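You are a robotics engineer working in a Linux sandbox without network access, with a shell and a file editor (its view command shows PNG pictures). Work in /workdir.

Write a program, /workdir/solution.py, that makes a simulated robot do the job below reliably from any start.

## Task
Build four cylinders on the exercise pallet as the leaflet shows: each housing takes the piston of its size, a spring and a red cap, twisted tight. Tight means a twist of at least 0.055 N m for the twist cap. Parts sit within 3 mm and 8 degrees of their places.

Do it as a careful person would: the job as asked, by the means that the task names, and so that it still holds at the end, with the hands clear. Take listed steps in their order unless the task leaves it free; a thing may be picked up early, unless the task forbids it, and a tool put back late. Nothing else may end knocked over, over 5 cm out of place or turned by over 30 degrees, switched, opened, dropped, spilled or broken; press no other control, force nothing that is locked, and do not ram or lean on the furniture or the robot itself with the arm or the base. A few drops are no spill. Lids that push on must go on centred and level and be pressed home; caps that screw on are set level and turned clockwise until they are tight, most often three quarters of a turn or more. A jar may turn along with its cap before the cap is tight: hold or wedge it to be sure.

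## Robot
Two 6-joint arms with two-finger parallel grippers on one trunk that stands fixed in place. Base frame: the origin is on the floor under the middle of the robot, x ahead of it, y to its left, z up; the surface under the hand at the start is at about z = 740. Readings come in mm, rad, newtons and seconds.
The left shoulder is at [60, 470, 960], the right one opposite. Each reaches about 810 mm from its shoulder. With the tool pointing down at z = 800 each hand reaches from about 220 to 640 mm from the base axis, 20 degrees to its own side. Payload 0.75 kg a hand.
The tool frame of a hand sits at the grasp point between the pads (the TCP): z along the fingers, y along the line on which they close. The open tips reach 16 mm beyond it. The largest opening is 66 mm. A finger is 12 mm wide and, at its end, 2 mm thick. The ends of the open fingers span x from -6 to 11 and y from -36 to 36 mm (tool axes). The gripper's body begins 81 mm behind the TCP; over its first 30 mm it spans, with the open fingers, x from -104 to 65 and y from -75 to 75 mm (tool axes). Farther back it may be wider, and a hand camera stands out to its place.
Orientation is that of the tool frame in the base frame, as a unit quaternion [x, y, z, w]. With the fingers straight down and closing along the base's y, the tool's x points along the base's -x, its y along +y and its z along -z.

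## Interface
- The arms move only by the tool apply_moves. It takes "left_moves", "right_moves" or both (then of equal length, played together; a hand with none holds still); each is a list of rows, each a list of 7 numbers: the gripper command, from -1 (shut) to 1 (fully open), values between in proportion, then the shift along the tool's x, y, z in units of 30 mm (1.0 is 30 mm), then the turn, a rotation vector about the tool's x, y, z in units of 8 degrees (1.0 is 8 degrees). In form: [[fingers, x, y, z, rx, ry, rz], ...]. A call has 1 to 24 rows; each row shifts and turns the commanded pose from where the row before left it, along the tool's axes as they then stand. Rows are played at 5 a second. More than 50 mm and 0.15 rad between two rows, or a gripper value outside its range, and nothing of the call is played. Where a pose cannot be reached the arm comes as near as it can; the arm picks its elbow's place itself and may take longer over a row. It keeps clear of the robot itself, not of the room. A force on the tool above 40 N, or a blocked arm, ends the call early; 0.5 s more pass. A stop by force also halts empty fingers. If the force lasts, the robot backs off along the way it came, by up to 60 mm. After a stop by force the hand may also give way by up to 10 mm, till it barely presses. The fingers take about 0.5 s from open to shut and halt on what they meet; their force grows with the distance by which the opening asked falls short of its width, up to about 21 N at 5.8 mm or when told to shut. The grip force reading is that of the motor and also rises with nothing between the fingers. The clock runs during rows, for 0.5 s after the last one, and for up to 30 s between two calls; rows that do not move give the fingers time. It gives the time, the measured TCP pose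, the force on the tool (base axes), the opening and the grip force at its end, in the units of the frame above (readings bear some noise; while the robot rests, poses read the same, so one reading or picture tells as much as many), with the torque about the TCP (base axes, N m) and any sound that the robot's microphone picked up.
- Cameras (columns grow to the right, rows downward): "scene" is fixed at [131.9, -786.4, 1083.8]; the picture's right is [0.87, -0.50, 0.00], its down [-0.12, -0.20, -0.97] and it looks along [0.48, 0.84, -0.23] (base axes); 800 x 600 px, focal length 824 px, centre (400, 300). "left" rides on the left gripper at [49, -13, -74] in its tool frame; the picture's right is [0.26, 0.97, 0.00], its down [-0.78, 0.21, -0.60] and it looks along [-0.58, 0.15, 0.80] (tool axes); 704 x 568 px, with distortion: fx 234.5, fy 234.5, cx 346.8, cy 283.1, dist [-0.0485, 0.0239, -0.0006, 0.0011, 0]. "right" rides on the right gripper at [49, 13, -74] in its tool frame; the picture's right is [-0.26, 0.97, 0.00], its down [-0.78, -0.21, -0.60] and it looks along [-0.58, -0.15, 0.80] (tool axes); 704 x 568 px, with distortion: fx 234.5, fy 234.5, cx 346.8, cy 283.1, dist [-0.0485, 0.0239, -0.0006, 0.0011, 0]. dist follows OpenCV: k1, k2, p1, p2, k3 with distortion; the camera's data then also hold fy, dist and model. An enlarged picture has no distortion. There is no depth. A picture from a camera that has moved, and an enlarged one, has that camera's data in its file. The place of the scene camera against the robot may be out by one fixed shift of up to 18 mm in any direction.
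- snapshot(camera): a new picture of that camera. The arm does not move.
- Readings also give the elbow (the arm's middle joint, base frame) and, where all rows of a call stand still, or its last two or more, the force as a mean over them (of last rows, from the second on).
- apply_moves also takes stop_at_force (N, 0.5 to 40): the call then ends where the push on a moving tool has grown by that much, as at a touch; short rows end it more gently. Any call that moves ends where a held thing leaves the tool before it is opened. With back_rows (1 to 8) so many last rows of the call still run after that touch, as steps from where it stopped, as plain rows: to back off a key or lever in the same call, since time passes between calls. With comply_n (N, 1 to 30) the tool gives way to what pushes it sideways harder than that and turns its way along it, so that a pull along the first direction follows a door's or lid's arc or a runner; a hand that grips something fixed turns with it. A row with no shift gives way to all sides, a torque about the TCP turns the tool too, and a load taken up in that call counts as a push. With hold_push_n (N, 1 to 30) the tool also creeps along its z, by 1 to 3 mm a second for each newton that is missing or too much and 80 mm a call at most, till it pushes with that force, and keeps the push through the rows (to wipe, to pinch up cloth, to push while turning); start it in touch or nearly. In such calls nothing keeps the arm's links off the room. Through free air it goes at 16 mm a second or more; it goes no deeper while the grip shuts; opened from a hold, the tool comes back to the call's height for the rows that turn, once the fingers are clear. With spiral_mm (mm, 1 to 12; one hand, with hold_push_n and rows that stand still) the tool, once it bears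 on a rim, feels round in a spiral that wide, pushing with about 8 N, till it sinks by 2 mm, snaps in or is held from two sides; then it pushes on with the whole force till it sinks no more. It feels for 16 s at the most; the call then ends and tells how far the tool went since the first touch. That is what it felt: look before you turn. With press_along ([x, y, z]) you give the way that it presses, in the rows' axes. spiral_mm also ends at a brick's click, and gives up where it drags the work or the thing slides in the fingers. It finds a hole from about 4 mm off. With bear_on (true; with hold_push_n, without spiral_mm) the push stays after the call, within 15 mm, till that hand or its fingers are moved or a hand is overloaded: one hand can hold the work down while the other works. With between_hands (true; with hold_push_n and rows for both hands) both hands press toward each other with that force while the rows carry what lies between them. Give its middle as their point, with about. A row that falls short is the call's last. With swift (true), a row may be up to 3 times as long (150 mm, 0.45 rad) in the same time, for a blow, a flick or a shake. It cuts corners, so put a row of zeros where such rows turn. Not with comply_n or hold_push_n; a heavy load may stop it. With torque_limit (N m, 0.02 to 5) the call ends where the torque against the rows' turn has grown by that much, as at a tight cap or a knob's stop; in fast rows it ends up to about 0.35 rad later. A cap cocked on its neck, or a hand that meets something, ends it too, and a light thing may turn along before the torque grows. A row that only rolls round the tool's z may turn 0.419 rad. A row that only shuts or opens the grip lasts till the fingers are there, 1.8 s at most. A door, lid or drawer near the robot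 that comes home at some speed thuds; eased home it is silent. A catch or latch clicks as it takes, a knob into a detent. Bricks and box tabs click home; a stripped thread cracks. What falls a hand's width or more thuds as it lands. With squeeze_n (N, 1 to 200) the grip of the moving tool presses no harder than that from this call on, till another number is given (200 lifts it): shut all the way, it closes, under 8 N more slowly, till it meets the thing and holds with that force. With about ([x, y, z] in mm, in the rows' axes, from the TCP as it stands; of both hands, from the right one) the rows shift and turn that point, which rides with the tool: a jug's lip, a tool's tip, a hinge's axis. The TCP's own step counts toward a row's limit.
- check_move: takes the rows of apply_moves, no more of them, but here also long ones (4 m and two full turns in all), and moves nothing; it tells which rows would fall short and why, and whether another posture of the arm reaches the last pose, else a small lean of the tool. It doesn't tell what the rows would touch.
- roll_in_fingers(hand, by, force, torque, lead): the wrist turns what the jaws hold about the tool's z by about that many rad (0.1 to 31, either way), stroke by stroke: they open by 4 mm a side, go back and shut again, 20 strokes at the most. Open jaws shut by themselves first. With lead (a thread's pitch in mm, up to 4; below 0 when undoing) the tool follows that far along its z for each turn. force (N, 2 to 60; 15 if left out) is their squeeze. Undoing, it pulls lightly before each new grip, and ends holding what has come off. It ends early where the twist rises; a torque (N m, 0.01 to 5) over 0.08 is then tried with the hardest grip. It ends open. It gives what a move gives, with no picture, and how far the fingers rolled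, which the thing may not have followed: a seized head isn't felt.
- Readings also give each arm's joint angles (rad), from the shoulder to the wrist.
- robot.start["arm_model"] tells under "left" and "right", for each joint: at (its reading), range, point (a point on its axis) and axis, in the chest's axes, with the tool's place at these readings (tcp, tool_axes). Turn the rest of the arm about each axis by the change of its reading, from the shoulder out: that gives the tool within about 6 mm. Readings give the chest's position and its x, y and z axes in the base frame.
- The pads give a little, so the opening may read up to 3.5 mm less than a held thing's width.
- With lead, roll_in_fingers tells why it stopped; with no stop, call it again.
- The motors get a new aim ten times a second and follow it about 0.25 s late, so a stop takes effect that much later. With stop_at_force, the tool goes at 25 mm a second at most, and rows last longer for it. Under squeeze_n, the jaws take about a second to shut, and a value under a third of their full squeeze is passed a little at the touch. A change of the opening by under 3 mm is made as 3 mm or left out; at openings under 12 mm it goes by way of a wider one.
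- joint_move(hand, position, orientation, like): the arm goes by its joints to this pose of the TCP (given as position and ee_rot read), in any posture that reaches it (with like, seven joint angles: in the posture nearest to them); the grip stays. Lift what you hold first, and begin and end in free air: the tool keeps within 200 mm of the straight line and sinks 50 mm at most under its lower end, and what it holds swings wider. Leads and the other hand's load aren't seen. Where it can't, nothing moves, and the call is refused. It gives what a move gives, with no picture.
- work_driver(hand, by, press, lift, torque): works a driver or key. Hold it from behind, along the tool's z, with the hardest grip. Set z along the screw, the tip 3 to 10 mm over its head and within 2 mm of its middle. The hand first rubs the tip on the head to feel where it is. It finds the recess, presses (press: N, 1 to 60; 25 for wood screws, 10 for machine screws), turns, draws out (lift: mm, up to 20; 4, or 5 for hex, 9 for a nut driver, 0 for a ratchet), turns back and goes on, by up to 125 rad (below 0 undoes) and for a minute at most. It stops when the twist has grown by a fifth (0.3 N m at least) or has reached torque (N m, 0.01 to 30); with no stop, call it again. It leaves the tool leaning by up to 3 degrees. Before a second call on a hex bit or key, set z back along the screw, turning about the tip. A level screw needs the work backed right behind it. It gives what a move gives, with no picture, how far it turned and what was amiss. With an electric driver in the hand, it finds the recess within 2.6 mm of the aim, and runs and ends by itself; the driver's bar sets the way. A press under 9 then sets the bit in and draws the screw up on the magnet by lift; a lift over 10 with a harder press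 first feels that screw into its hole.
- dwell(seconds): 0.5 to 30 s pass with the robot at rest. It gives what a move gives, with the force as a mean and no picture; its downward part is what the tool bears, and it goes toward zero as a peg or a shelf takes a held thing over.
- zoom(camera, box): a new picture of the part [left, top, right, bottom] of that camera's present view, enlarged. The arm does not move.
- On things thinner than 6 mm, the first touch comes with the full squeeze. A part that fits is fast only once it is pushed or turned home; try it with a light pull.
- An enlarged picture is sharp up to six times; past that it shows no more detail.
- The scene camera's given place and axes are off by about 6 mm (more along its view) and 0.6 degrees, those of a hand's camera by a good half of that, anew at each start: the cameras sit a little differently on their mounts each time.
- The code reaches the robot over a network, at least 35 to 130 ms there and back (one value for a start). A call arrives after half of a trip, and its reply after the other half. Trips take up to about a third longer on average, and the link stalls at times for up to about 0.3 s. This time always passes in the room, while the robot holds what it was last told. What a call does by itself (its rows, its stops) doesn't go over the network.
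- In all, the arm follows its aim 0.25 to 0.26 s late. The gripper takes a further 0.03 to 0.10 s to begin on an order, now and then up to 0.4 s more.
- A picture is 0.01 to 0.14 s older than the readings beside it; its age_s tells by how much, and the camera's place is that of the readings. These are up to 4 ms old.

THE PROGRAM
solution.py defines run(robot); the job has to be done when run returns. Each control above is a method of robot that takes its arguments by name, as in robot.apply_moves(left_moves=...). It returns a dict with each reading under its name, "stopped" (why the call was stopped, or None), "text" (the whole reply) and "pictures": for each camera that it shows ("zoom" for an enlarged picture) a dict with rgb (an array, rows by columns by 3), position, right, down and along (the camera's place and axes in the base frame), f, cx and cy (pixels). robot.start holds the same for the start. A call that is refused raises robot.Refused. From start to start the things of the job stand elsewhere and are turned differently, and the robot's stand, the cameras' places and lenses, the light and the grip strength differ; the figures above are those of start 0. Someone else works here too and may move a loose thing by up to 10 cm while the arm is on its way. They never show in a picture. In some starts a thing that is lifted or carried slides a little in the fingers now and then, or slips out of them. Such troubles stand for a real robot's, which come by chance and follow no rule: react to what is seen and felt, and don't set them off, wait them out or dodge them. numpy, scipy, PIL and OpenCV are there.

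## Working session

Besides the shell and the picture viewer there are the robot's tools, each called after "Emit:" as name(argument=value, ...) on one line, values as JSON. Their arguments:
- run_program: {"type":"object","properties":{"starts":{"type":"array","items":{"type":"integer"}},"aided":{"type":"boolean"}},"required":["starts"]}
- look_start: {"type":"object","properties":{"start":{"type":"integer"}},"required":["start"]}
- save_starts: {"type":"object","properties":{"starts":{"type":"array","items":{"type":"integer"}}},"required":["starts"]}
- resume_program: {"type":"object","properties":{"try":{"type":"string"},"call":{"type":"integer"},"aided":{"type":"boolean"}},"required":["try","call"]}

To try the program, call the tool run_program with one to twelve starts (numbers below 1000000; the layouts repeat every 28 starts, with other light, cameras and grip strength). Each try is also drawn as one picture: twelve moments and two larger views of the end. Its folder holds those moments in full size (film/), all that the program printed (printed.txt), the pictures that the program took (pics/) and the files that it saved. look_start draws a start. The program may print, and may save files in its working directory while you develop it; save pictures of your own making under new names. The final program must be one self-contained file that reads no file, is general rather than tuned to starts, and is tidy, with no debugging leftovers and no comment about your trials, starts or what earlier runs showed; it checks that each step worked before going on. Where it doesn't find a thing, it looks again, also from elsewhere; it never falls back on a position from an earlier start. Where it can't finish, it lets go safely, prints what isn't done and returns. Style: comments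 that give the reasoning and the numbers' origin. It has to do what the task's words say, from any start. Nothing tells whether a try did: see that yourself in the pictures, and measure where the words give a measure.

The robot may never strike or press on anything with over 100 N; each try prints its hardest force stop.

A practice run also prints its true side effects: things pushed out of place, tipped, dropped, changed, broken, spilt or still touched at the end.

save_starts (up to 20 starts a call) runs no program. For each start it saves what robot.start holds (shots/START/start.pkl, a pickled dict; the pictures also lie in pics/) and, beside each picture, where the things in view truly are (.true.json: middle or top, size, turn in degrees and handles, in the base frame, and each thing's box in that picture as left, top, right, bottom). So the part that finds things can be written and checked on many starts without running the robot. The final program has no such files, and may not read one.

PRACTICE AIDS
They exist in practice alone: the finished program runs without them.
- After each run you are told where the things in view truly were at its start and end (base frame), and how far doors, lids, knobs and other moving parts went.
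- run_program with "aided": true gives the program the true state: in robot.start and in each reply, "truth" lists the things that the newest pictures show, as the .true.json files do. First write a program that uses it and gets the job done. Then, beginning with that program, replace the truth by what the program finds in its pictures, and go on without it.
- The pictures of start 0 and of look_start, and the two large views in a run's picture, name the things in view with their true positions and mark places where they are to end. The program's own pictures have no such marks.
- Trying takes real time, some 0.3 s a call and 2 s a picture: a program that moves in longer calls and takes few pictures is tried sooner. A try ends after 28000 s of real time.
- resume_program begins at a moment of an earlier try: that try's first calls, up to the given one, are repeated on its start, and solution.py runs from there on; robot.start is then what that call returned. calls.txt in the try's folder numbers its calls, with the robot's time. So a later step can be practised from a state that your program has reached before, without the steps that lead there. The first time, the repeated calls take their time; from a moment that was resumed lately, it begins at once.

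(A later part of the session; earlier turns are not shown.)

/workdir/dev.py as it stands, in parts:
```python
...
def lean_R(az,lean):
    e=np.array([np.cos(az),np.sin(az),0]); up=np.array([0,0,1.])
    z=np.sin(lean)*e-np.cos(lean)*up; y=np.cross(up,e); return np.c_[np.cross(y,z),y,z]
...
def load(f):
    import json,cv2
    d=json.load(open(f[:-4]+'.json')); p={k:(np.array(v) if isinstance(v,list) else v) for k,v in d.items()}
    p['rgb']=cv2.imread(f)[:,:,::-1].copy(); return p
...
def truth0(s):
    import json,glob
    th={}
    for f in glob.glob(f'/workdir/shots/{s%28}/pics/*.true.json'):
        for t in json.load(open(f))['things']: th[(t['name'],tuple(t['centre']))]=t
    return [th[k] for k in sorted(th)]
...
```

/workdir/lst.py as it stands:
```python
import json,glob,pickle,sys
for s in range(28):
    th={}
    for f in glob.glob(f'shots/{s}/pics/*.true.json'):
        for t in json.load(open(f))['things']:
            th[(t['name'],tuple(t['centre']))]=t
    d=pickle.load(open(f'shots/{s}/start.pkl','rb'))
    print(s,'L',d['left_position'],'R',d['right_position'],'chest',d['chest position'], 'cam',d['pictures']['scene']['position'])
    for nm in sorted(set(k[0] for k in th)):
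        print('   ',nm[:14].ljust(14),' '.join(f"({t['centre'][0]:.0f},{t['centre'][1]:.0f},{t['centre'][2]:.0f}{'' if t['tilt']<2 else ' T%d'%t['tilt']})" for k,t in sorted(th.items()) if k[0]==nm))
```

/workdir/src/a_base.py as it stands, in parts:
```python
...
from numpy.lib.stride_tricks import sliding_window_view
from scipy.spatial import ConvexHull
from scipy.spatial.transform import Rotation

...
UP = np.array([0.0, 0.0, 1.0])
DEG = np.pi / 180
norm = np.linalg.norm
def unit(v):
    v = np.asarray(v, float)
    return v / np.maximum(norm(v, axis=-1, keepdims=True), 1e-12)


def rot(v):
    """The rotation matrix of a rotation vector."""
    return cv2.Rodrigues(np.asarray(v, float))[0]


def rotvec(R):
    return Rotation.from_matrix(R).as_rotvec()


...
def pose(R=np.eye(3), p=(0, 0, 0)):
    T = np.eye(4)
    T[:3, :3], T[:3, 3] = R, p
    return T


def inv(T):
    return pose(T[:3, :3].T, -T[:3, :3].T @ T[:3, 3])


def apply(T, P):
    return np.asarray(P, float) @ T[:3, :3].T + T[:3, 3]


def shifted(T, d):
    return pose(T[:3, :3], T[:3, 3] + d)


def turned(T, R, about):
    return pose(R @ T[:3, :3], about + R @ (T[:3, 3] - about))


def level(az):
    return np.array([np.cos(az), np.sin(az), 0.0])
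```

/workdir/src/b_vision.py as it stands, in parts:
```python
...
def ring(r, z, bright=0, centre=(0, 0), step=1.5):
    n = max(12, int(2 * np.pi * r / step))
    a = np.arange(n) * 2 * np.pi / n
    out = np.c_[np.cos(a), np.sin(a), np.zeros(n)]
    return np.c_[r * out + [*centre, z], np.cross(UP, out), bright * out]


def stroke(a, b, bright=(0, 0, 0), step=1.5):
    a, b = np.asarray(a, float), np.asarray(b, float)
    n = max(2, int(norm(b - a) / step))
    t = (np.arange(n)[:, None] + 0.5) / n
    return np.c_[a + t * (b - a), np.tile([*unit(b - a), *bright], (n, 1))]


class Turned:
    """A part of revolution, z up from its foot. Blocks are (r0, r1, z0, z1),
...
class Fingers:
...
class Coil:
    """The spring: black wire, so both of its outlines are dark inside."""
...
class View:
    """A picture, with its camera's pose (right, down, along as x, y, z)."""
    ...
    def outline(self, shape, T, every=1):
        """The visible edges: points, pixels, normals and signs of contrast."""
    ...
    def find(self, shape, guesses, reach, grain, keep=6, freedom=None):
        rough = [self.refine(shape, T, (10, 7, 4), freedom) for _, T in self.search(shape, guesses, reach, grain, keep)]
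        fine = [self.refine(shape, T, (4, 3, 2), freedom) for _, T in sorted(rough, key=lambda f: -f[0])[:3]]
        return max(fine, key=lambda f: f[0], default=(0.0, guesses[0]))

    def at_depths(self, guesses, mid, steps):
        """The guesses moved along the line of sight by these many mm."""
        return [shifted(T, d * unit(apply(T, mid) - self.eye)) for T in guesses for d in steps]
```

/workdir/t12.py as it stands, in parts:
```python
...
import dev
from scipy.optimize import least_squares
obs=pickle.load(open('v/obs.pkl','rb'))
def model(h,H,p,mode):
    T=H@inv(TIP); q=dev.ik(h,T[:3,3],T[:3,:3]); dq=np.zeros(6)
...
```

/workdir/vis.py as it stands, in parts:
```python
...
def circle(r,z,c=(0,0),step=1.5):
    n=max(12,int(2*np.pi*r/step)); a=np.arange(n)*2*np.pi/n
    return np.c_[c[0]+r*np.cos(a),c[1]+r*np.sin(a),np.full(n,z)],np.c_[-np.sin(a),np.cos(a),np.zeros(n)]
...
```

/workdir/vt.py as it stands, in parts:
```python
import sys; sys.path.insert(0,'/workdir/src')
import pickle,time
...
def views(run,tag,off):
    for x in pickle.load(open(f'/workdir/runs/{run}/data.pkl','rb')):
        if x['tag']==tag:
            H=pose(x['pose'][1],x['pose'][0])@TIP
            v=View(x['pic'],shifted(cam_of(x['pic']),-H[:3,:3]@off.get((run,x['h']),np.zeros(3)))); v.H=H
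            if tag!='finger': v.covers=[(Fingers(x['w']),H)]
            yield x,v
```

View /workdir/start0/pics/000_scene.png

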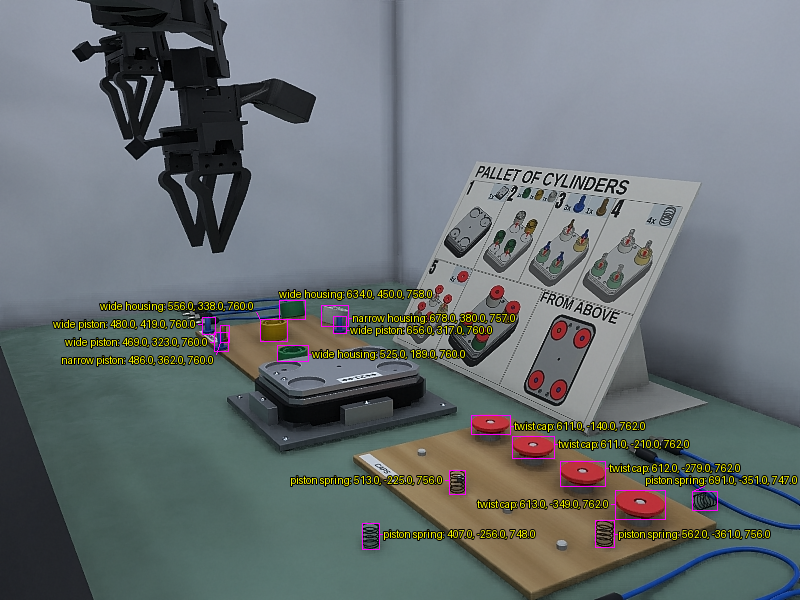

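```bash
cd /workdir && ls runs; head -12 runs/011_start7/calls.txt; python3 - <<'E'
import pickle,json,glob
d=pickle.load(open('shots/2/start.pkl','rb'))
print(d.keys()); print({k:v for k,v in d['pictures']['left'].items() if k!='rgb'})
print(json.load(open(glob.glob('shots/2/pics/*scene.true.json')[0]))['things'][:4])
E
cat montage.py; python3 lst.py | sed -n 70,200p
```

```text
003_start0
004_start4
005_start3
006_start4
007_start0
008_start4
009_start4
010_start15
010_start2
010_start6
010_start7
011_start15
011_start45
011_start7
012_start0
013_start0
1 2.6 s apply_moves
2 4.8 s apply_moves
3 6.2 s apply_moves
4 8.1 s apply_moves
5 8.2 s zoom
6 10.2 s apply_moves
7 10.3 s zoom
8 12.4 s apply_moves
9 12.5 s zoom
10 14.4 s apply_moves
11 14.5 s zoom
12 16.1 s apply_moves
dict_keys(['stopped', 'text', 'time_s', 'left_position', 'left_ee_rot', 'left_force', 'left_ft_torque', 'left_width', 'left_gripper_force', 'left_joint angles', 'left_elbow', 'right_position', 'right_ee_rot', 'right_force', 'right_ft_torque', 'right_width', 'right_gripper_force', 'right_joint angles', 'right_elbow', 'chest position', 'chest axes', 'pictures', 'arm_model'])
{'position': array([ 348. ,  226.9, 1073.6]), 'right': array([-0.2514,  0.9678,  0.0105]), 'down': array([0.7848, 0.1975, 0.5875]), 'along': array([ 0.5665,  0.1559, -0.8092]), 'f': 234.5, 'cx': 346.8, 'cy': 283.1, 'fy': 234.5, 'dist': array([-0.0485,  0.0239, -0.0006,  0.0011,  0.    ]), 'model': 'radial', 'age_s': 0.07}
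[{'name': 'narrow housing', 'centre': [467.0, 232.0, 760.0], 'size': [40.0, 40.0, 25.0], 'yaw': -71.0, 'tilt': 0, 'foot_top_z': [748.0, 773.0], 'box': [230, 254, 258, 281]}, {'name': 'narrow piston', 'centre': [621.0, 329.0, 760.0], 'size': [16.0, 16.0, 24.0], 'yaw': 71.0, 'tilt': 0, 'foot_top_z': [748.0, 772.0], 'box': [302, 209, 311, 224]}, {'name': 'piston spring', 'centre': [646.0, -358.0, 756.0], 'size': [14.0, 14.0, 17.0], 'yaw': -17.0, 'tilt': 0, 'foot_top_z': [748.0, 765.0], 'box': [588, 456, 603, 476]}, {'name': 'wide housing', 'centre': [645.0, 200.0, 760.0], 'size': [40.0, 40.0, 25.0], 'yaw': 97.0, 'tilt': 0, 'foot_top_z': [748.0, 773.0], 'box': [341, 232, 366, 257]}]
import sys, cv2, numpy as np
def montage(files, out, cols=3, w=None):
    ims=[cv2.imread(f) if isinstance(f,str) else f for f in files]
    if w: ims=[cv2.resize(i,(w,int(i.shape[0]*w/i.shape[1])),interpolation=cv2.INTER_AREA if w<i.shape[1] else cv2.INTER_CUBIC) for i in ims]
    H=max(i.shape[0] for i in ims); W=max(i.shape[1] for i in ims)
    rows=(len(ims)+cols-1)//cols
    M=np.zeros((rows*H,cols*W,3),np.uint8)
    for k,i in enumerate(ims):
        r,c=divmod(k,cols); M[r*H:r*H+i.shape[0],c*W:c*W+i.shape[1]]=i
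    cv2.imwrite(out,M)
if __name__=='__main__':
    montage(sys.argv[4:],sys.argv[1],int(sys.argv[2]),int(sys.argv[3]) or None)
    wide housing   (484,331,760) (585,238,760) (671,418,759 T21)
    wide piston    (432,404,747 T105) (525,196,760) (604,178,760)
10 L [387.0, 312.9, 1036.3] R [283.5, -49.1, 1043.0] chest [0.1, 0.0, 959.8] cam [ 220.7  -62.6 1802.3]
    narrow housing (665,344,758 T18)
    narrow piston  (465,447,752)
    piston spring  (427,-337,748) (439,-257,748) (486,-193,756) (662,-102,756)
    twist cap      (612,-135,762) (613,-343,762) (613,-274,762) (613,-204,762)
    wide housing   (460,190,760) (567,420,760) (596,217,760)
    wide piston    (471,324,760) (502,430,760) (531,224,760)
11 L [355.2, 219.7, 1047.4] R [342.3, -86.3, 1041.5] chest [-0.0, 0.0, 960.0] cam [ 121.2 -652.9 1386.6]
    narrow housing (676,430,758 T17)
    narrow piston  (438,276,746 T100)
    piston spring  (416,-288,748) (478,-207,756) (535,-229,756) (540,-290,756)
    twist cap      (610,-334,762) (610,-265,762) (610,-195,762) (610,-126,762)
    wide housing   (460,219,759 T24) (623,276,760) (634,365,760)
    wide piston    (524,284,760) (524,326,760) (627,186,760)
12 L [408.8, 279.1, 1026.4] R [339.7, -94.1, 1001.5] chest [0.0, 0.1, 960.0] cam [  37.7 -392.1 1615.5]
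    narrow housing (471,285,760)
    narrow piston  (677,161,746 T100)
    piston spring  (456,-226,748) (530,-214,756) (562,-393,747 T90) (670,-173,756)
    twist cap      (612,-343,762) (614,-273,762) (615,-204,762) (617,-134,762)
    wide housing   (544,395,760) (579,259,760) (638,411,760)
    wide piston    (469,377,760) (477,227,760) (623,315,760)
13 L [326.2, 262.4, 1097.1] R [342.6, -80.4, 999.5] chest [-0.1, -0.1, 959.8] cam [ 237.9 -222.4 1767.1]
    narrow housing (459,401,759 T21)
    narrow piston  (548,295,760)
    piston spring  (470,-308,756) (470,-244,756) (544,-328,756) (663,-152,756)
    twist cap      (610,-131,762) (611,-200,762) (612,-340,762) (612,-270,762)
    wide housing   (470,289,760) (593,204,760) (617,433,760)
    wide piston    (434,238,747 T105) (511,234,760) (522,370,760)
14 L [406.1, 287.8, 1030.9] R [346.7, -59.5, 977.1] chest [0.0, -0.0, 960.1] cam [  25.4 -707.  1258.6]
    narrow housing (454,283,758 T16)
    narrow piston  (479,352,760)
    piston spring  (462,-308,756) (492,-226,756) (536,-167,756) (656,-375,756)
    twist cap      (606,-352,762) (606,-283,762) (606,-213,762) (606,-143,762)
    wide housing   (480,410,760) (557,407,760) (606,307,760)
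    wide piston    (611,212,760) (641,422,760) (699,332,747 T104)
15 L [309.1, 171.5, 1052.8] R [341.0, -87.6, 977.9] chest [0.1, 0.1, 959.9] cam [ 215.8 -131.4 1789.8]
    narrow housing (640,268,760)
    narrow piston  (553,278,760)
    piston spring  (463,-393,747 T90) (466,-292,756) (519,-282,756) (552,-350,756)
    twist cap      (604,-123,762) (605,-193,762) (607,-262,762) (608,-332,762)
    wide housing   (460,388,759 T23) (533,222,760) (608,344,760)
    wide piston    (434,433,747 T104) (482,198,760) (551,467,747 T105)
16 L [366.4, 259.2, 1084.3] R [279.8, -68.3, 1044.0] chest [0.1, -0.1, 959.8] cam [ 176.7 -146.7 1765.7]
    narrow housing (623,308,760)
    narrow piston  (691,430,746 T100)
    piston spring  (460,-317,756) (480,-181,756) (503,-304,756) (670,-266,747 T90)
    twist cap      (597,-126,762) (598,-335,762) (598,-266,762) (598,-196,762)
    wide housing   (492,412,760) (503,215,760) (592,227,760)
    wide piston    (452,282,755 T30) (469,321,760) (561,338,760)
17 L [337.3, 246.6, 1089.8] R [351.9, -19.3, 1007.0] chest [-0.1, 0.0, 960.0] cam [ 259.1 -774.3 1078.7]
    narrow housing (634,345,760)
    narrow piston  (482,318,760)
    piston spring  (445,-297,747 T90) (481,-115,756) (497,-209,756) (680,-275,747 T90)
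    twist cap      (610,-285,762) (610,-215,762) (610,-145,762) (610,-76,762)
    wide housing   (453,386,758 T17) (637,436,760) (664,236,760)
    wide piston    (475,466,760) (525,482,760) (593,280,760)
18 L [396.3, 337.6, 1068.1] R [344.6, -71.0, 977.3] chest [-0.0, -0.1, 960.1] cam [ 280.8 -146.1 1809.8]
    narrow housing (502,360,760)
    narrow piston  (594,382,760)
    piston spring  (472,-170,756) (499,-259,756) (502,-296,756) (527,-140,756)
    twist cap      (601,-342,762) (604,-272,762) (608,-203,762) (612,-133,762)
    wide housing   (456,274,758 T19) (477,448,759 T20) (570,445,759 T24)
    wide piston    (517,229,760) (613,163,760) (646,233,760)
19 L [364.4, 282.9, 1015.1] R [287.6, -21.8, 1061.4] chest [0.1, -0.0, 960.1] cam [ 100.6 -617.5 1419. ]
    narrow housing (677,424,758 T16)
    narrow piston  (575,334,760)
    piston spring  (431,-230,748) (492,-283,756) (525,-195,756) (537,-163,756)
    twist cap      (610,-335,762) (610,-265,762) (610,-195,762) (610,-126,762)
    wide housing   (471,260,760) (578,451,758 T17) (624,339,760)
    wide piston    (472,200,760) (611,395,760) (646,131,747 T104)
20 L [302.8, 183.2, 1092.2] R [341.0, -87.5, 978.0] chest [-0.1, 0.0, 960.1] cam [ 213.  -109.7 1797.4]
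    narrow housing (476,233,760)
    narrow piston  (538,219,760)
    piston spring  (409,-239,748) (493,-356,756) (518,-238,756) (559,-238,756)
    twist cap      (609,-339,762) (614,-270,762) (618,-200,762) (623,-131,762)
    wide housing   (519,300,760) (601,401,760) (629,331,760)
    wide piston    (475,473,747 T105) (509,352,760) (602,205,760)
21 L [447.0, 283.2, 1003.7] R [282.8, -56.9, 1042.4] chest [0.0, -0.0, 959.9] cam [ 306.4 -660.  1460.6]
    narrow housing (647,351,760)
    narrow piston  (477,212,760)
    piston spring  (413,-303,748) (525,-265,756) (561,-116,756) (685,-168,747 T90)
    twist cap      (610,-335,762) (610,-265,762) (610,-195,762) (610,-126,762)
    wide housing   (473,418,760) (650,427,760) (669,148,757 T16)
    wide piston    (489,280,760) (548,230,760) (592,427,760)
22 L [389.6, 237.4, 1031.5] R [339.5, -94.1, 1041.0] chest [0.1, 0.0, 960.2] cam [ 234.1 -812.1 1082.3]
    narrow housing (543,267,760)
    narrow piston  (662,263,760)
    piston spring  (403,-237,748) (511,-276,756) (520,-157,756) (551,-303,756)
    twist cap      (613,-126,762) (616,-196,762) (619,-266,762) (622,-335,762)
    wide housing   (469,377,760) (481,198,760) (580,387,760)
    wide piston    (484,326,760) (625,260,760) (696,191,747 T104)
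23 L [420.8, 332.2, 1031.4] R [350.3, -39.5, 977.0] chest [0.1, -0.0, 960.0] cam [  22.  -339.7 1622.2]
    narrow housing (546,386,760)
    narrow piston  (649,131,746 T100)
    piston spring  (395,-330,748) (481,-216,756) (531,-138,756) (539,-245,756)
    twist cap      (610,-335,762) (610,-265,762) (610,-195,762) (610,-126,762)
    wide housing   (454,367,758 T17) (455,434,758 T17) (615,407,760)
    wide piston    (489,292,760) (517,186,760) (676,330,755 T30)
24 L [344.6, 235.7, 1055.4] R [344.2, -73.2, 977.7] chest [0.1, 0.0, 960.0] cam [ 147.5 -407.8 1652.2]
    narrow housing (660,329,760)
    narrow piston  (673,159,752)
    piston spring  (486,-155,756) (492,-298,756) (521,-234,756) (540,-152,756)
    twist cap      (605,-129,762) (607,-199,762) (610,-268,762) (612,-338,762)
    wide housing   (454,325,758 T17) (471,448,758 T20) (580,431,760)
    wide piston    (550,271,760) (580,195,760) (663,421,760)
25 L [337.0, 246.9, 1046.5] R [346.8, -61.1, 977.3] chest [0.0, 0.0, 960.0] cam [ 229.  -686.  1366.7]
    narrow housing (523,283,760)
    narrow piston  (688,176,746 T100)
    piston spring  (460,-237,756) (476,-367,756) (493,-125,756) (522,-217,756)
    twist cap      (597,-341,762) (599,-272,762) (601,-202,762) (603,-133,762)
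    wide housing   (476,415,760) (610,196,760) (610,265,760)
    wide piston    (487,336,760) (493,194,760) (654,357,760)
26 L [308.0, 173.6, 1082.7] R [345.4, -71.2, 1039.6] chest [0.0, 0.0, 960.2] cam [ 163.4  445.1 1653.5]
    narrow housing (600,300,760)
    narrow piston  (486,313,760)
    piston spring  (420,-209,748) (489,-248,756) (540,-155,756) (560,-365,756)
    twist cap      (610,-334,762) (610,-265,762) (610,-195,762) (610,-126,762)
    wide housing   (459,251,759 T22) (600,168,760) (631,399,760)
    wide piston    (472,395,760) (478,186,760) (551,247,760)
27 L [318.0, 154.0, 1024.2] R [344.3, -72.5, 978.0] chest [-0.2, -0.0, 960.2] cam [ 300.3  241.  1774.2]
    narrow housing (455,193,758 T17)
    narrow piston  (596,406,760)
    piston spring  (397,-304,748) (464,-390,747 T90) (481,-265,756) (554,-228,756)
    twist cap      (613,-347,762) (617,-277,762) (622,-208,762) (626,-138,762)
    wide housing   (461,308,760 T25) (540,254,760) (610,195,760)
    wide piston    (453,418,755 T30) (496,396,760) (559,380,760)
```

```bash
cd /workdir && ls runs/*/log.pkl; python3 - <<'E'
import pickle,glob
for f in sorted(glob.glob('runs/*/log.pkl'))[-3:]:
    L=pickle.load(open(f,'rb'))
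    seen=set()
    for n,k,r in L:
        if n not in seen:
            seen.add(n); print(f,n,list(r.keys())); print(r['text'][:600] if n!='start' else '')
d=pickle.load(open('runs/011_start7/data.pkl','rb'))
for x in d[:12]: print(x['tag'],x['pic']['rgb'].shape,x['pic']['f'])
E
```

```text
runs/005_start3/log.pkl
runs/006_start4/log.pkl
runs/007_start0/log.pkl
runs/008_start4/log.pkl
runs/009_start4/log.pkl
runs/010_start2/log.pkl
runs/010_start6/log.pkl
runs/011_start15/log.pkl
runs/011_start45/log.pkl
runs/011_start7/log.pkl
runs/011_start15/log.pkl start ['stopped', 'text', 'time_s', 'left_position', 'left_ee_rot', 'left_force', 'left_ft_torque', 'left_width', 'left_gripper_force', 'left_joint angles', 'left_elbow', 'right_position', 'right_ee_rot', 'right_force', 'right_ft_torque', 'right_width', 'right_gripper_force', 'right_joint angles', 'right_elbow', 'chest position', 'chest axes', 'pictures', 'arm_model']

runs/011_start15/log.pkl apply_moves ['stopped', 'text', 'time_s', 'left_position', 'left_ee_rot', 'left_force', 'left_ft_torque', 'left_width', 'left_gripper_force', 'left_joint angles', 'left_elbow', 'right_position', 'right_ee_rot', 'right_force', 'right_ft_torque', 'right_width', 'right_gripper_force', 'right_joint angles', 'right_elbow', "right joints allow a turn about the tool's z of", 'chest position', 'chest axes', 'pictures']
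time_s: 2.8
left_position: [308.9, 171.3, 1053.1]
left_ee_rot: [0.002, 1.0, 0.005, -0.005]
left_force: [-1.6, 1.2, -1.4]
left_ft_torque: [-0.07, -0.13, 0.0]
left_width: 66.1
left_gripper_force: 0.0
left_joint angles: [0.874, 0.108, 0.0, 1.457, 0.002, 1.59, 0.871]
left_elbow: [118.9, 399.0, 1252.1]
right_position: [331.1, -329.2, 998.7]
right_ee_rot: [-0.237, 0.971, 0.004, -0.001]
right_force: [4.1, 3.0, 0.7]
right_ft_torque: [-0.04, -0.01, -0.02]
right_width: 66.1
right_gripper_force: 0.1
right_joint angles: [0.473, -0.152, 0.0, 1.95, 0.009, 1.346, -0.009]
right_elbow: [72.0, -463.9, 1266.1]
r
runs/011_start15/log.pkl zoom ['stopped', 'text', '2.66 times; it has an f, cx and cy of its own', 'pictures']
2.66 times; it has an f, cx and cy of its own
runs/011_start15/log.pkl snapshot ['stopped', 'text', 'taken', 'pictures']
taken
runs/011_start45/log.pkl start ['stopped', 'text', 'time_s', 'left_position', 'left_ee_rot', 'left_force', 'left_ft_torque', 'left_width', 'left_gripper_force', 'left_joint angles', 'left_elbow', 'right_position', 'right_ee_rot', 'right_force', 'right_ft_torque', 'right_width', 'right_gripper_force', 'right_joint angles', 'right_elbow', 'chest position', 'chest axes', 'pictures', 'arm_model']

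runs/011_start45/log.pkl apply_moves ['stopped', 'text', 'time_s', 'left_position', 'left_ee_rot', 'left_force', 'left_ft_torque', 'left_width', 'left_gripper_force', 'left_joint angles', 'left_elbow', 'right_position', 'right_ee_rot', 'right_force', 'right_ft_torque', 'right_width', 'right_gripper_force', 'right_joint angles', 'right_elbow', "right joints allow a turn about the tool's z of", 'chest position', 'chest axes', 'pictures']
time_s: 3.0
left_position: [317.1, 272.2, 1108.2]
left_ee_rot: [0.002, 1.0, 0.003, -0.004]
left_force: [1.6, -1.9, 1.1]
left_ft_torque: [0.11, 0.1, -0.01]
left_width: 65.9
left_gripper_force: 0.0
left_joint angles: [0.656, -0.098, 0.0, 1.524, 0.002, 1.728, 0.651]
left_elbow: [83.8, 452.1, 1263.9]
right_position: [330.1, -327.6, 999.9]
right_ee_rot: [-0.235, 0.972, 0.005, 0.0]
right_force: [4.6, 2.4, 1.4]
right_ft_torque: [0.06, 0.05, -0.05]
right_width: 65.9
right_gripper_force: 0.1
right_joint angles: [0.478, -0.155, 0.0, 1.948, 0.01, 1.347, 0.0]
right_elbow: [71.1, -464.0, 1265.9]
right join
runs/011_start45/log.pkl zoom ['stopped', 'text', '2.66 times; it has an f, cx and cy of its own', 'pictures']
2.66 times; it has an f, cx and cy of its own
runs/011_start45/log.pkl snapshot ['stopped', 'text', 'taken', 'pictures']
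taken
runs/011_start7/log.pkl start ['stopped', 'text', 'time_s', 'left_position', 'left_ee_rot', 'left_force', 'left_ft_torque', 'left_width', 'left_gripper_force', 'left_joint angles', 'left_elbow', 'right_position', 'right_ee_rot', 'right_force', 'right_ft_torque', 'right_width', 'right_gripper_force', 'right_joint angles', 'right_elbow', 'chest position', 'chest axes', 'pictures', 'arm_model']

runs/011_start7/log.pkl apply_moves ['stopped', 'text', 'time_s', 'left_position', 'left_ee_rot', 'left_force', 'left_ft_torque', 'left_width', 'left_gripper_force', 'left_joint angles', 'left_elbow', 'right_position', 'right_ee_rot', 'right_force', 'right_ft_torque', 'right_width', 'right_gripper_force', 'right_joint angles', 'right_elbow', "right joints allow a turn about the tool's z of", 'chest position', 'chest axes', 'pictures']
time_s: 2.6
left_position: [296.9, 192.4, 1106.9]
left_ee_rot: [0.002, 1.0, 0.005, -0.004]
left_force: [-0.5, 0.4, -0.8]
left_ft_torque: [-0.07, -0.02, 0.02]
left_width: 66.1
left_gripper_force: 0.0
left_joint angles: [0.864, 0.04, 0.0, 1.365, 0.0, 1.749, 0.86]
left_elbow: [106.7, 415.1, 1256.9]
right_position: [330.6, -326.7, 999.0]
right_ee_rot: [-0.235, 0.972, 0.0, -0.003]
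right_force: [5.3, 2.8, 2.2]
right_ft_torque: [-0.11, 0.07, 0.01]
right_width: 66.1
right_gripper_force: 0.1
right_joint angles: [0.485, -0.148, 0.0, 1.943, 0.002, 1.353, 0.009]
right_elbow: [73.0, -462.9, 1265.1]
right j
runs/011_start7/log.pkl zoom ['stopped', 'text', '2.65 times; it has an f, cx and cy of its own', 'pictures']
2.65 times; it has an f, cx and cy of its own
runs/011_start7/log.pkl snapshot ['stopped', 'text', 'taken', 'pictures']
taken
finger (570, 704, 3) 622.4
finger (570, 704, 3) 622.4
finger (570, 704, 3) 622.4
finger (570, 704, 3) 622.4
survey (568, 704, 3) 234.5
survey (568, 704, 3) 234.5
pallet (570, 704, 3) 538.0
pallet (570, 704, 3) 537.8
pallet (570, 704, 3) 537.8
pallet (570, 704, 3) 538.2
pallet (570, 704, 3) 537.8
part (570, 704, 3) 808.2
```

```bash
cd /workdir && python3 - <<'E'
s=open('src/a_base.py').read()
s=s.replace("from scipy.spatial import ConvexHull\n","from scipy.optimize import least_squares\nfrom scipy.spatial import ConvexHull\n")
s+='''

def between(A, B, t):
    """The pose a share t of the way from A to B."""
    return pose(A[:3, :3] @ rot(t * rotvec(A[:3, :3].T @ B[:3, :3])), A[:3, 3] + t * (B[:3, 3] - A[:3, 3]))


def apart(A, B):
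    """The distance and the angle between two poses."""
    return norm(A[:3, 3] - B[:3, 3]), norm(rotvec(A[:3, :3].T @ B[:3, :3]))
'''
open('src/a_base.py','w').write(s)
E
cat > src/c_parts.py <<'E'
from b_vision import *  # DEV
# ---------------------------------------------------------------- the things
# All sizes are in mm and were measured by fitting outlines to enlarged pictures.

TABLE, BOARD, PLATE, POCKET = 740.0, 748.0, 792.7, 3.85
POCKETS = {"far left": (56, 34.1), "far right": (56, -34.1), "near left": (-56, 34.1), "near right": (-56, -34.1)}


class Pallet:
    """The top plate, seen from its middle: pockets, centre hole, outline, label."""
    freedom = 6

    def __init__(self):
        E = [ring(2.75, 0, 1, step=0.7)]
        for c in POCKETS.values():
            E += [ring(21.75, 0, -1, c), ring(20.7, 0, 1, c)]
        L, W, cut = 83.1, 57.2, 11
        C = [(L, W - cut, 0), (L - cut, W, 0), (cut - L, W, 0), (-L, W - cut, 0)]
        C += [(-x, -y, 0) for x, y, _ in C]
        E += [stroke(a, b, step=2.5) for a, b in zip(C, C[1:] + C[:1])]
        C = np.array([(-22.65, -57.1, 0), (28, -57.1, 0), (28, -41.1, 0), (-22.65, -41.1, 0)])
        E += [stroke(a, b, np.cross(UP, unit(b - a))) for a, b in zip(C, np.roll(C, -1, 0))]
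        self.top = np.concatenate(E)
        self.floors = [(ring(20.6, -POCKET, 0, c), c) for c in POCKETS.values()]

    def edges(self, eye):
        E = [self.top]
        for F, c in self.floors:
            d = eye - F[:, :3]
            E.append(F[norm(F[:, :2] - d[:, :2] * F[:, 2:3] / d[:, 2:] - c, axis=1) < 20.2])
        return np.concatenate(E)


def housing_shape(bore):
    return Turned([(17.35, 20, 0.65, 24.15), (17.35, 19.4, 0, 25), (bore, 12.3, 0, 24), (0, 20, 0.65, 4)],
                  [(20, 0.65, 0), (20, 24.15, 0), (19.4, 25, 0), (17.35, 25, 1), (12.3, 24, -1), (bore, 24, 1)],
                  [(20, 0.65, 24.15)], 1.5)


def piston_shape(r):
    return Turned([(0, r, 0.5, 3.95), (0, 4.27, 0, 23.8), (0, 3.7, 0, 24.4)],
                  [(r, 0.5, 0), (r, 3.95, 0), (4.27, 23.8, 0), (1.9, 24.4, 1), (4.27, 3.95, 0)],
                  [(r, 0.5, 3.95), (4.27, 3.95, 23.8)], 0.9)


PALLET = Pallet()
SHAPES = {"wide housing": housing_shape(10.8), "narrow housing": housing_shape(8.5),
          "wide piston": piston_shape(9.75), "narrow piston": piston_shape(7.8),
          "spring": Coil(6.55, 0.45, 17.45, 5.47, 0.72, 0.8),
          "cap": Turned([(4.9, 20, 4.4, 7.2), (5.2, 19.2, 4.4, 8), (4.9, 14, 0, 7.2)],
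                        [(20, 4.4, 0), (20, 7.2, 0), (4.9, 7.4, 1)], [(20, 4.4, 7.2)], 1.5)}


def tipped(T, mid, tilts):
    """T, tipped about its point mid by each (degrees, number of directions)."""
    return [turned(T, rot(T[:3, :3] @ level(2 * np.pi * k / n) * t * DEG), apply(T, mid))
            for t, n in tilts for k in range(n)]
E
cat > src/d_arm.py <<'E'
from c_parts import *  # DEV
# ---------------------------------------------------------------- the arms
# Lengths as robot.start["arm_model"] gives them. All six joints are counted
# here alike for both arms: three about z, three about y.

SHOULDER = {"left": np.array([60.0, 470, 960]), "right": np.array([60.0, -470, 960])}
UPPER, FORE, WRIST = np.array([59.55, 0, 300]), 300.0, 199.7
TIP = pose(p=(2.5, 0, 16))  # the hand's frame in the tool's
# The joints' ranges, less the ends where the elbow or the wrist is straight.
LOW = np.array([-3.0, -1.75, 0.48, -3.0, 0.25, -3.0])
HIGH = np.array([3.0, 1.18, 3.0, 3.0, 2.15, 3.0])


def about_y(a):
    return np.array([[np.cos(a), 0, np.sin(a)], [0, 1, 0], [-np.sin(a), 0, np.cos(a)]])


def about_z(a):
    return np.array([[np.cos(a), -np.sin(a), 0], [np.sin(a), np.cos(a), 0], [0, 0, 1]])


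def forward(side, q):
    A = about_z(q[0]) @ about_y(q[1])
    B = A @ about_y(q[2])
    R = B @ about_z(q[3]) @ about_y(q[4]) @ about_z(q[5])
    return pose(R, SHOULDER[side] + A @ UPPER + B[:, 2] * FORE + R[:, 2] * WRIST)


def inverse(side, T):
    """The joints for a pose of the tool; out of reach, the elbow is straight."""
    w = T[:3, 3] - T[:3, 2] * WRIST - SHOULDER[side]
    upper, kink = norm(UPPER), np.arctan2(UPPER[0], UPPER[2])
    bend = np.arccos(np.clip((w @ w - upper ** 2 - FORE ** 2) / (2 * upper * FORE), -1, 1))
    az = np.arctan2(w[1], w[0])
    lift = np.arctan2(np.hypot(*w[:2]), w[2]) - np.arctan2(FORE * np.sin(bend), upper + FORE * np.cos(bend))
    M = (about_z(az) @ about_y(lift + bend)).T @ T[:3, :3]
    return np.array([az, lift - kink, bend + kink, np.arctan2(M[1, 2], M[0, 2]),
                     np.arccos(np.clip(M[2, 2], -1, 1)), np.arctan2(M[2, 1], -M[2, 0])])


def leaning(az, lean, roll=0.0):
    """Axes of a hand that points down, leaning toward az, its camera below."""
    return about_z(az) @ about_y(np.pi - lean) @ about_z(roll)


def camera_of(picture):
    axes = np.c_[picture["right"], picture["down"], picture["along"]]
    return pose(Rotation.from_matrix(axes).as_matrix(), picture["position"])


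class Arm:
    def __init__(self, robot, side):
        self.robot, self.side = robot, side
        self.errors = np.zeros(12)  # joint offsets, turn of the camera, shift of the shoulder
        self.read(robot.start)
        self.lens = {k: v for k, v in robot.start["pictures"][side].items() if k != "rgb"}
        self.size = robot.start["pictures"][side]["rgb"].shape[1::-1]
        self.given_mount = inv(self.hand) @ camera_of(self.lens)
        self.aim, self.opening = forward(side, self.q), 66.0
        # A joint moves only once its aim leads it by its band of friction; the
        # middle of that band sags with the load and is learnt move by move.
        self.band = np.array([2.0, 17, 10.5, 3.5, 3.5, 3.5]) / 1000
        self.sag, self.way = np.zeros(6), np.zeros(6)

    def read(self, reply):
        s = -1 if self.side == "left" else 1
        q = np.array(reply[self.side + "_joint angles"])[[0, 1, 3, 4, 5, 6]] * [s, 1, 1, s, 1, s]
        self.q = np.round(q / 0.0015) * 0.0015  # the encoders' step
        self.width = reply[self.side + "_width"]
        self.reply = reply
        return reply

    def hand_at(self, q, errors=None):
        e = self.errors if errors is None else errors
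        return shifted(forward(self.side, q + e[:6]), e[9:]) @ TIP

    def mount(self, errors=None):
        return pose(rot((self.errors if errors is None else errors)[6:9])) @ self.given_mount

    @property
    def hand(self):
        return self.hand_at(self.q)

    def joints(self, H):
        return inverse(self.side, shifted(H @ inv(TIP), -self.errors[9:])) - self.errors[:6]

    def reaches(self, H):
        q = self.joints(H)
        return (q > LOW).all() and (q < HIGH).all()

    def play(self, aims, **options):
        """Send the tool's commanded pose through these poses, a row to each."""
        rows, after = [], []
        for T in aims:
            d, a = apart(self.aim, T)
            n = int(max(d / 48, a / 0.14)) + 1  # a row's limits are 50 mm and 0.15 rad
            for P in [between(self.aim, T, (k + 1) / n) for k in range(n)]:
                step = inv(self.aim) @ P
                rows.append([float(x) for x in (self.opening / 33 - 1, *step[:3, 3] / 30, *rotvec(step[:3, :3]) / (8 * DEG))])
                self.aim = P
        for k in range(0, len(rows), 24):
            reply = self.read(self.robot.apply_moves(**{self.side + "_moves": rows[k:k + 24]}, **options))
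            if reply["stopped"]:
                print("STOP", reply["stopped"])  # DEV
                self.aim = forward(self.side, self.q + self.sag)
                self.way[:] = 0
                return False
        return True

    def follow(self, path, **options):
        """Lead the joints along a path of readings."""
        aims, last = [], self.q
        for q in path:
            moving = abs(q - last) > 0.0009
            self.way = np.where(moving, np.sign(q - last), self.way)
            last = np.where(moving, q, last)
            lead = q + self.sag + self.way * self.band
            aims.append(forward(self.side, lead))
        done = self.play(aims + aims[-1:], **options)
        if done and not options:
            self.sag = lead - self.way * self.band - self.q
        return done

    def sweep(self, H):
        """Go to H by the joints, which never leave their ranges on the way."""
        q0, q1 = self.q, self.joints(H)
        d, a = apart(self.hand, H)
        n = int(max(d / 30, a / 0.09, abs(q1 - q0).max() / 0.12)) + 2
        return self.follow([q0 + (q1 - q0) * t for t in (1 - np.cos(np.linspace(0, np.pi, n + 1)[1:])) / 2])

    def glide(self, H, step=6.0, **options):
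        """Go straight to H, by step mm a row."""
        start = self.hand
        d, a = apart(start, H)
        n = int(max(d / step, a / 0.06)) + 1
        return self.follow([self.joints(between(start, H, (k + 1) / n)) for k in range(n)], **options)

    def settle(self, H, sideways=0.7, height=1.0, tries=6):
        for _ in range(tries):
            miss = self.hand[:3, 3] - H[:3, 3]
            if norm(miss[:2]) < sideways and abs(miss[2]) < height and apart(self.hand, H)[1] < DEG:
                return True
            self.glide(H)
        return False

    def fingers(self, opening, squeeze=200):
        self.opening = min(opening, 66.0)
        self.play([self.aim] * 3, squeeze_n=squeeze)

    def look(self, point=None, half=None):
        """A picture; given a point, enlarged to half mm on each side of it."""
        camera = self.hand @ self.mount()
        if point is None:
            picture = self.robot.snapshot(camera=self.side)["pictures"][self.side]
        else:
            L = self.lens
            d = apply(inv(camera), point)
            across = unit(np.cross([0, 1, 0], d))
            rim = [d + half * v for v in (across, -across, unit(np.cross(d, across)), -unit(np.cross(d, across)))]
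            K = np.array([[L["f"], 0, L["cx"]], [0, L["fy"], L["cy"]], [0, 0, 1]])
            uv = cv2.projectPoints(np.array(rim), np.zeros(3), np.zeros(3), K, np.array(L["dist"]))[0][:, 0]
            size = np.array(self.size, float)
            box = size * np.clip((np.ptp(uv, axis=0) / size).max(), 1 / 6, 1)  # sharp up to six times
            corner = np.clip((uv.min(0) + uv.max(0) - box) / 2, 0, size - box)
            picture = self.robot.zoom(camera=self.side, box=[float(x) for x in (*corner, *corner + box)])["pictures"]["zoom"]
        view = View(picture, camera)
        view.covers = [(Fingers(self.width), self.hand)]
        view.q = self.q
        return view
E
cat > exp.py <<'E'
# dev harness for experiments
import sys; sys.path.insert(0,'/workdir/src'); sys.path.insert(0,'/workdir')
import pickle,time,os,glob,json
from d_arm import *
np.set_printoptions(precision=2,suppress=True,linewidth=170)
class Counted:
    def __init__(s,robot,n=0): s.__dict__.update(r=robot,n=n,start=robot.start,Refused=robot.Refused)
    def __getattr__(s,name):
        if name.startswith('__'): raise AttributeError(name)
        def f(**k):
            s.n+=1; return getattr(s.r,name)(**k)
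        return f
    def __getstate__(s): return {'n':s.n}
    def __setstate__(s,d): s.__dict__.update(d)
def checkpoint(name,rb,state):
    pickle.dump((rb,state),open(f'ck_{name}.pkl','wb')); print('CHECKPOINT',name,rb.n)
def restore(robot,path):
    rb,state=pickle.load(open('/workdir/runs/'+path,'rb')); rb.__dict__.update(r=robot,start=robot.start,Refused=robot.Refused); return rb,state
def start_no(): return int(os.getcwd().split('start')[-1].split('_')[0])
def truth0(s):
    th={}
    for f in glob.glob(f'/workdir/shots/{s%28}/pics/*.true.json'):
        for t in json.load(open(f))['things']: th[(t['name'],tuple(t['centre']))]=t
    return [th[k] for k in sorted(th)]
def az_to(arm,p): d=np.asarray(p)[:2]-SHOULDER[arm.side][:2]; return np.arctan2(d[1],d[0])
N=[0]
def show(v,items,name):
    im=v.rgb[:,:,::-1].copy()
    for S,T in items:
        for u in v.outline(S,T)[1][::2]: cv2.circle(im,tuple(np.round(u*16).astype(int)),14,(255,0,255),-1,cv2.LINE_AA,4)
    N[0]+=1; cv2.imwrite(f'x{N[0]:02d}_{name}.jpg',im)
def cal_fingers(arm):
    offs=[]
    for w in (20,40):
        arm.fingers(w); H=arm.hand; v=arm.look(H[:3,3],52); v.covers=[]
        sc,T=v.find(Fingers(arm.width),v.at_depths([H],[0,0,0],np.arange(-12,13,2)),15,.4)
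        o=(inv(H)@T)[:3,3]; print('fingers',arm.side,'%.2f'%sc,o); offs.append(o)
    arm.given_mount=shifted(arm.given_mount,-np.mean(offs,0))
def solve(arms,obs,pal):
    def res(p):
        P=pose(about_z(p[26]),[p[24],p[25],PLATE]); out=[]
        for side,q,X in obs:
            a=arms[side]; e=p[:12] if side=='left' else p[12:24]; H=a.hand_at(q,e); T=H@a.mount(e)@X
            out+=[H[:3,3]-apply(P@inv(T),H[:3,3]),rotvec(T[:3,:3]@P[:3,:3].T)/DEG*2.5]
        prior=np.r_[[1.5*DEG]*3,[3*DEG]*3,[.5*DEG]*3,[1.5]*3]
        return np.r_[np.concatenate(out),.5*p[:12]/prior,.5*p[12:24]/prior]
    p=np.r_[arms['left'].errors,arms['right'].errors,pal[:2,3],np.arctan2(pal[1,0],pal[0,0])]
    s=least_squares(res,p,loss='soft_l1',x_scale='jac')
    arms['left'].errors,arms['right'].errors=s.x[:12],s.x[12:24]
    print('solve',len(obs),'rms %.2f'%np.sqrt(np.mean(s.fun[:-24]**2)),s.fun[-30:-24],s.x[24:26],'%.2f'%(s.x[26]/DEG))
    return pose(about_z(s.x[26]),[s.x[24],s.x[25],PLATE])
def see_pallet(arm,pal,rough,covers=()):
    v=arm.look(pal[:3,3],100); v.covers+=list(covers)
    if rough:
        G=[T for y in (-6,-3,0,3,6) for dz in (-9,0,9) for T in tipped(shifted(pal@pose(about_z(y*DEG)),UP*dz),[0,0,0],[(0,1),(4,3)])]
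        sc,T=v.find(PALLET,G,55,1.5,keep=8)
    else: sc,T=v.find(PALLET,[pal],15,1.0)
    return sc,T,v
def calibrate(arms,pal):
    obs=[]
    for arm in arms.values():
        s=1 if arm.side=='left' else -1
        home=pose(leaning(0,0),[330,330*s,900])
        arm.sweep(home); cal_fingers(arm); arm.fingers(66)
        for k,(daz,lean,roll,h) in enumerate([(0,25,0,90),(30,42,0,60),(-30,42,0,60),(0,25,35,70),(0,25,-35,70)]):
            R=leaning(az_to(arm,pal[:3,3])+daz*DEG,lean*DEG,roll*DEG)
            H=pose(R,pal[:3,3]-R@[15,0,h/np.cos(lean*DEG)])
            if not arm.reaches(H): print('unreach',arm.joints(H)); continue
            arm.sweep(H); sc,T,v=see_pallet(arm,pal,k<2)
            print(arm.side,'pallet %.2f'%sc,T[:3,3],rotvec(T[:3,:3])/DEG,'miss',arm.hand[:3,3]-H[:3,3],'sag',arm.sag*1e3)
            if sc>.55: obs.append((arm.side,v.q,inv(v.camera)@T)); pal=solve(arms,obs,pal)
        arm.sweep(home); print('errors',arm.errors[:9]/DEG,arm.errors[9:])
    return pal,obs
E
cat > solution.py <<'E'
import sys; sys.path.insert(0,'/workdir')
from exp import *
def run(robot):
    rb=Counted(robot); arms={s:Arm(rb,s) for s in ('left','right')}
    arms['right'].sweep(pose(leaning(0,0),[330,-330,900]))
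    pal,obs=calibrate(arms,pose(p=(520,35,PLATE)))
    checkpoint('cal',rb,(arms,pal,obs))
E
python3 -c "
from exp import *
q=np.array([.3,.2,1.2,.3,1.,-.4]); print(inverse('left',forward('left',q))); print(leaning(0,0)); print(leaning(0,.5))
import dev; print(dev.lean_R(0,.5))"
```

```text
[ 0.3  0.2  1.2  0.3  1.  -0.4]
[[-1.  0.  0.]
 [ 0.  1.  0.]
 [-0.  0. -1.]]
[[-0.88  0.    0.48]
 [ 0.    1.    0.  ]
 [-0.48  0.   -0.88]]
[[-0.88  0.    0.48]
 [ 0.    1.    0.  ]
 [-0.48  0.   -0.88]]
```

Emit:
run_program(starts=[26])

```text
start 26: the program ran to its end; ended at 64 s after 35 calls; force stops 0; side effects: none; picture: runs/014_start26/film.png
truly, at the start (base frame, mm): narrow housing middle [600.0, 300.0, 760.0], turned -179.0 degrees; narrow piston middle [486.0, 313.0, 760.0], turned 21.0 degrees; piston spring middle [540.0, -155.0, 756.0], turned 30.0 degrees; wide housing middle [600.0, 168.0, 760.0], turned 167.0 degrees; wide piston middle [478.0, 186.0, 760.0], turned -10.0 degrees; piston spring middle [560.0, -365.0, 756.0], turned 165.0 degrees; wide housing middle [631.0, 399.0, 760.0], turned 124.0 degrees; wide piston middle [472.0, 395.0, 760.0], turned -10.0 degrees; piston spring middle [489.0, -248.0, 756.0], turned -163.0 degrees; wide housing middle [459.0, 251.0, 759.0], turned 5.0 degrees; wide piston middle [551.0, 247.0, 760.0], turned 45.0 degrees; piston spring middle [420.0, -209.0, 748.0], turned 55.0 degrees; twist cap middle [610.0, -126.0, 762.0], turned -90.0 degrees; twist cap middle [610.0, -195.0, 762.0], turned -65.0 degrees; twist cap middle [610.0, -265.0, 762.0], turned -40.0 degrees; twist cap middle [610.0, -334.0, 762.0], turned -15.0 degrees
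truly, at the end (base frame, mm): narrow housing middle [600.0, 300.0, 760.0], turned -179.0 degrees; narrow piston middle [486.0, 313.0, 760.0], turned 21.0 degrees; piston spring middle [540.0, -155.0, 756.0], turned 30.0 degrees; wide housing middle [600.0, 168.0, 760.0], turned 167.0 degrees; wide piston middle [478.0, 186.0, 760.0], turned -10.0 degrees; piston spring middle [560.0, -365.0, 756.0], turned 165.0 degrees; wide housing middle [631.0, 399.0, 760.0], turned 124.0 degrees; wide piston middle [472.0, 395.0, 760.0], turned -10.0 degrees; piston spring middle [489.0, -248.0, 756.0], turned -163.0 degrees; wide housing middle [459.0, 251.0, 759.0], turned 5.0 degrees; wide piston middle [551.0, 247.0, 760.0], turned 45.0 degrees; piston spring middle [420.0, -209.0, 748.0], turned 55.0 degrees; twist cap middle [610.0, -126.0, 762.0], turned -90.0 degrees; twist cap middle [610.0, -195.0, 762.0], turned -65.0 degrees; twist cap middle [610.0, -265.0, 762.0], turned -40.0 degrees; twist cap middle [610.0, -334.0, 762.0], turned -15.0 degrees
fingers left 0.88 [2.72 2.29 1.9 ]
fingers left 0.87 [3.3  2.11 0.6 ]
left pallet 0.85 [521.8   32.79 792.65] [ 2.46 -3.02 -1.7 ] miss [  1.29   1.6  -13.54] sag [  0.93 -16.42   7.26   0.    -5.99  -3.6 ]
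solve 1 rms 0.01 [ 0.    0.   -0.    0.02 -0.03  0.  ] [510.3   23.78] 0.41
left pallet 0.84 [509.37  22.23 792.52] [-0.68 -0.22 -0.03] miss [0.95 0.62 1.38] sag [ -2.72 -12.18   4.15   2.68   0.19  -8.3 ]
solve 2 rms 0.22 [-0.08 -0.01 -0.41 -0.12 -0.35  0.02] [509.15  22.58] -0.74
left pallet 0.84 [507.79  23.51 790.93] [ 0.2   0.51 -1.03] miss [ -8.3    1.67 -10.56] sag [  2.61 -18.25 -12.86  -4.49  -5.7    3.77]
solve 3 rms 0.36 [ 0.06  0.51 -0.41 -0.    0.32 -0.35] [509.15  21.49] -1.03
left pallet 0.83 [507.99  21.97 791.97] [-0.09  0.22 -1.01] miss [ 3.58 -1.78  9.02] sag [ -0.24 -12.89   4.01  -1.75 -13.04  -1.96]
solve 4 rms 0.39 [-0.54  0.38 -0.36 -0.21  0.39  0.04] [508.2   22.49] -1.02
left pallet 0.84 [508.66  22.93 793.61] [ 0.35  0.05 -0.98] miss [-1.41 -1.18 -4.94] sag [  0.86 -18.87  -2.     5.55  -2.43   1.76]
solve 5 rms 0.40 [0.36 0.08 0.76 0.53 0.06 0.07] [509.02  21.58] -1.23
errors [ 0.    0.01 -0.41 -4.08  0.73  0.7   0.21  0.19 -0.03] [-0.    0.   -0.88]
fingers right 0.90 [0.89 3.04 4.15]
fingers right 0.89 [1.19 3.11 3.47]
right pallet 0.87 [518.47  43.07 801.65] [ 4.02  0.97 -3.42] miss [ 0.37 -3.04 -0.81] sag [ 2.31 -0.68 -6.37 -0.    4.5   1.19]
solve 6 rms 0.37 [ 0.01  0.01 -0.    0.01  0.01 -0.02] [516.    28.77] -0.36
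right pallet 0.85 [514.51  27.43 790.54] [-0.19  0.13 -0.43] miss [-1.76 -0.03 -5.03] sag [ 1.29 -9.93 -2.09  4.42 -3.53 -5.95]
solve 7 rms 0.37 [-0.24 -0.21 -0.37  0.39 -0.14 -0.04] [516.46  29.49] -0.33
right pallet 0.85 [516.69  28.83 793.34] [-0.39  0.26 -0.73] miss [-1.14  0.07  0.34] sag [ 1.68 -5.91 -6.6  -3.74  0.17  6.93]
solve 8 rms 0.40 [-0.    0.18  0.63 -0.47  0.51 -0.32] [515.81  29.28] -0.49
right pallet 0.86 [516.12  29.18 792.53] [-0.08  0.37 -0.45] miss [2.59 0.99 1.55] sag [  2.73 -17.98  21.47  -0.73 -15.26  -3.69]
solve 9 rms 0.40 [ 0.61 -0.09 -0.1  -0.06  0.67  0.04] [516.29  29.57] -0.39
right pallet 0.85 [516.66  29.27 791.99] [ 0.33  0.07 -0.42] miss [-0.82 -1.55 -3.82] sag [  1.56 -18.18  10.85   5.72 -11.01  -1.69]
solve 10 rms 0.41 [ 0.38 -0.57 -0.56  0.6   0.12 -0.09] [516.37  29.46] -0.36
errors [ 0.14  0.28 -0.07 -1.86  2.   -3.1   0.22  0.01 -0.04] [-0.06 -0.24 -0.63]
CHECKPOINT cal 35
```

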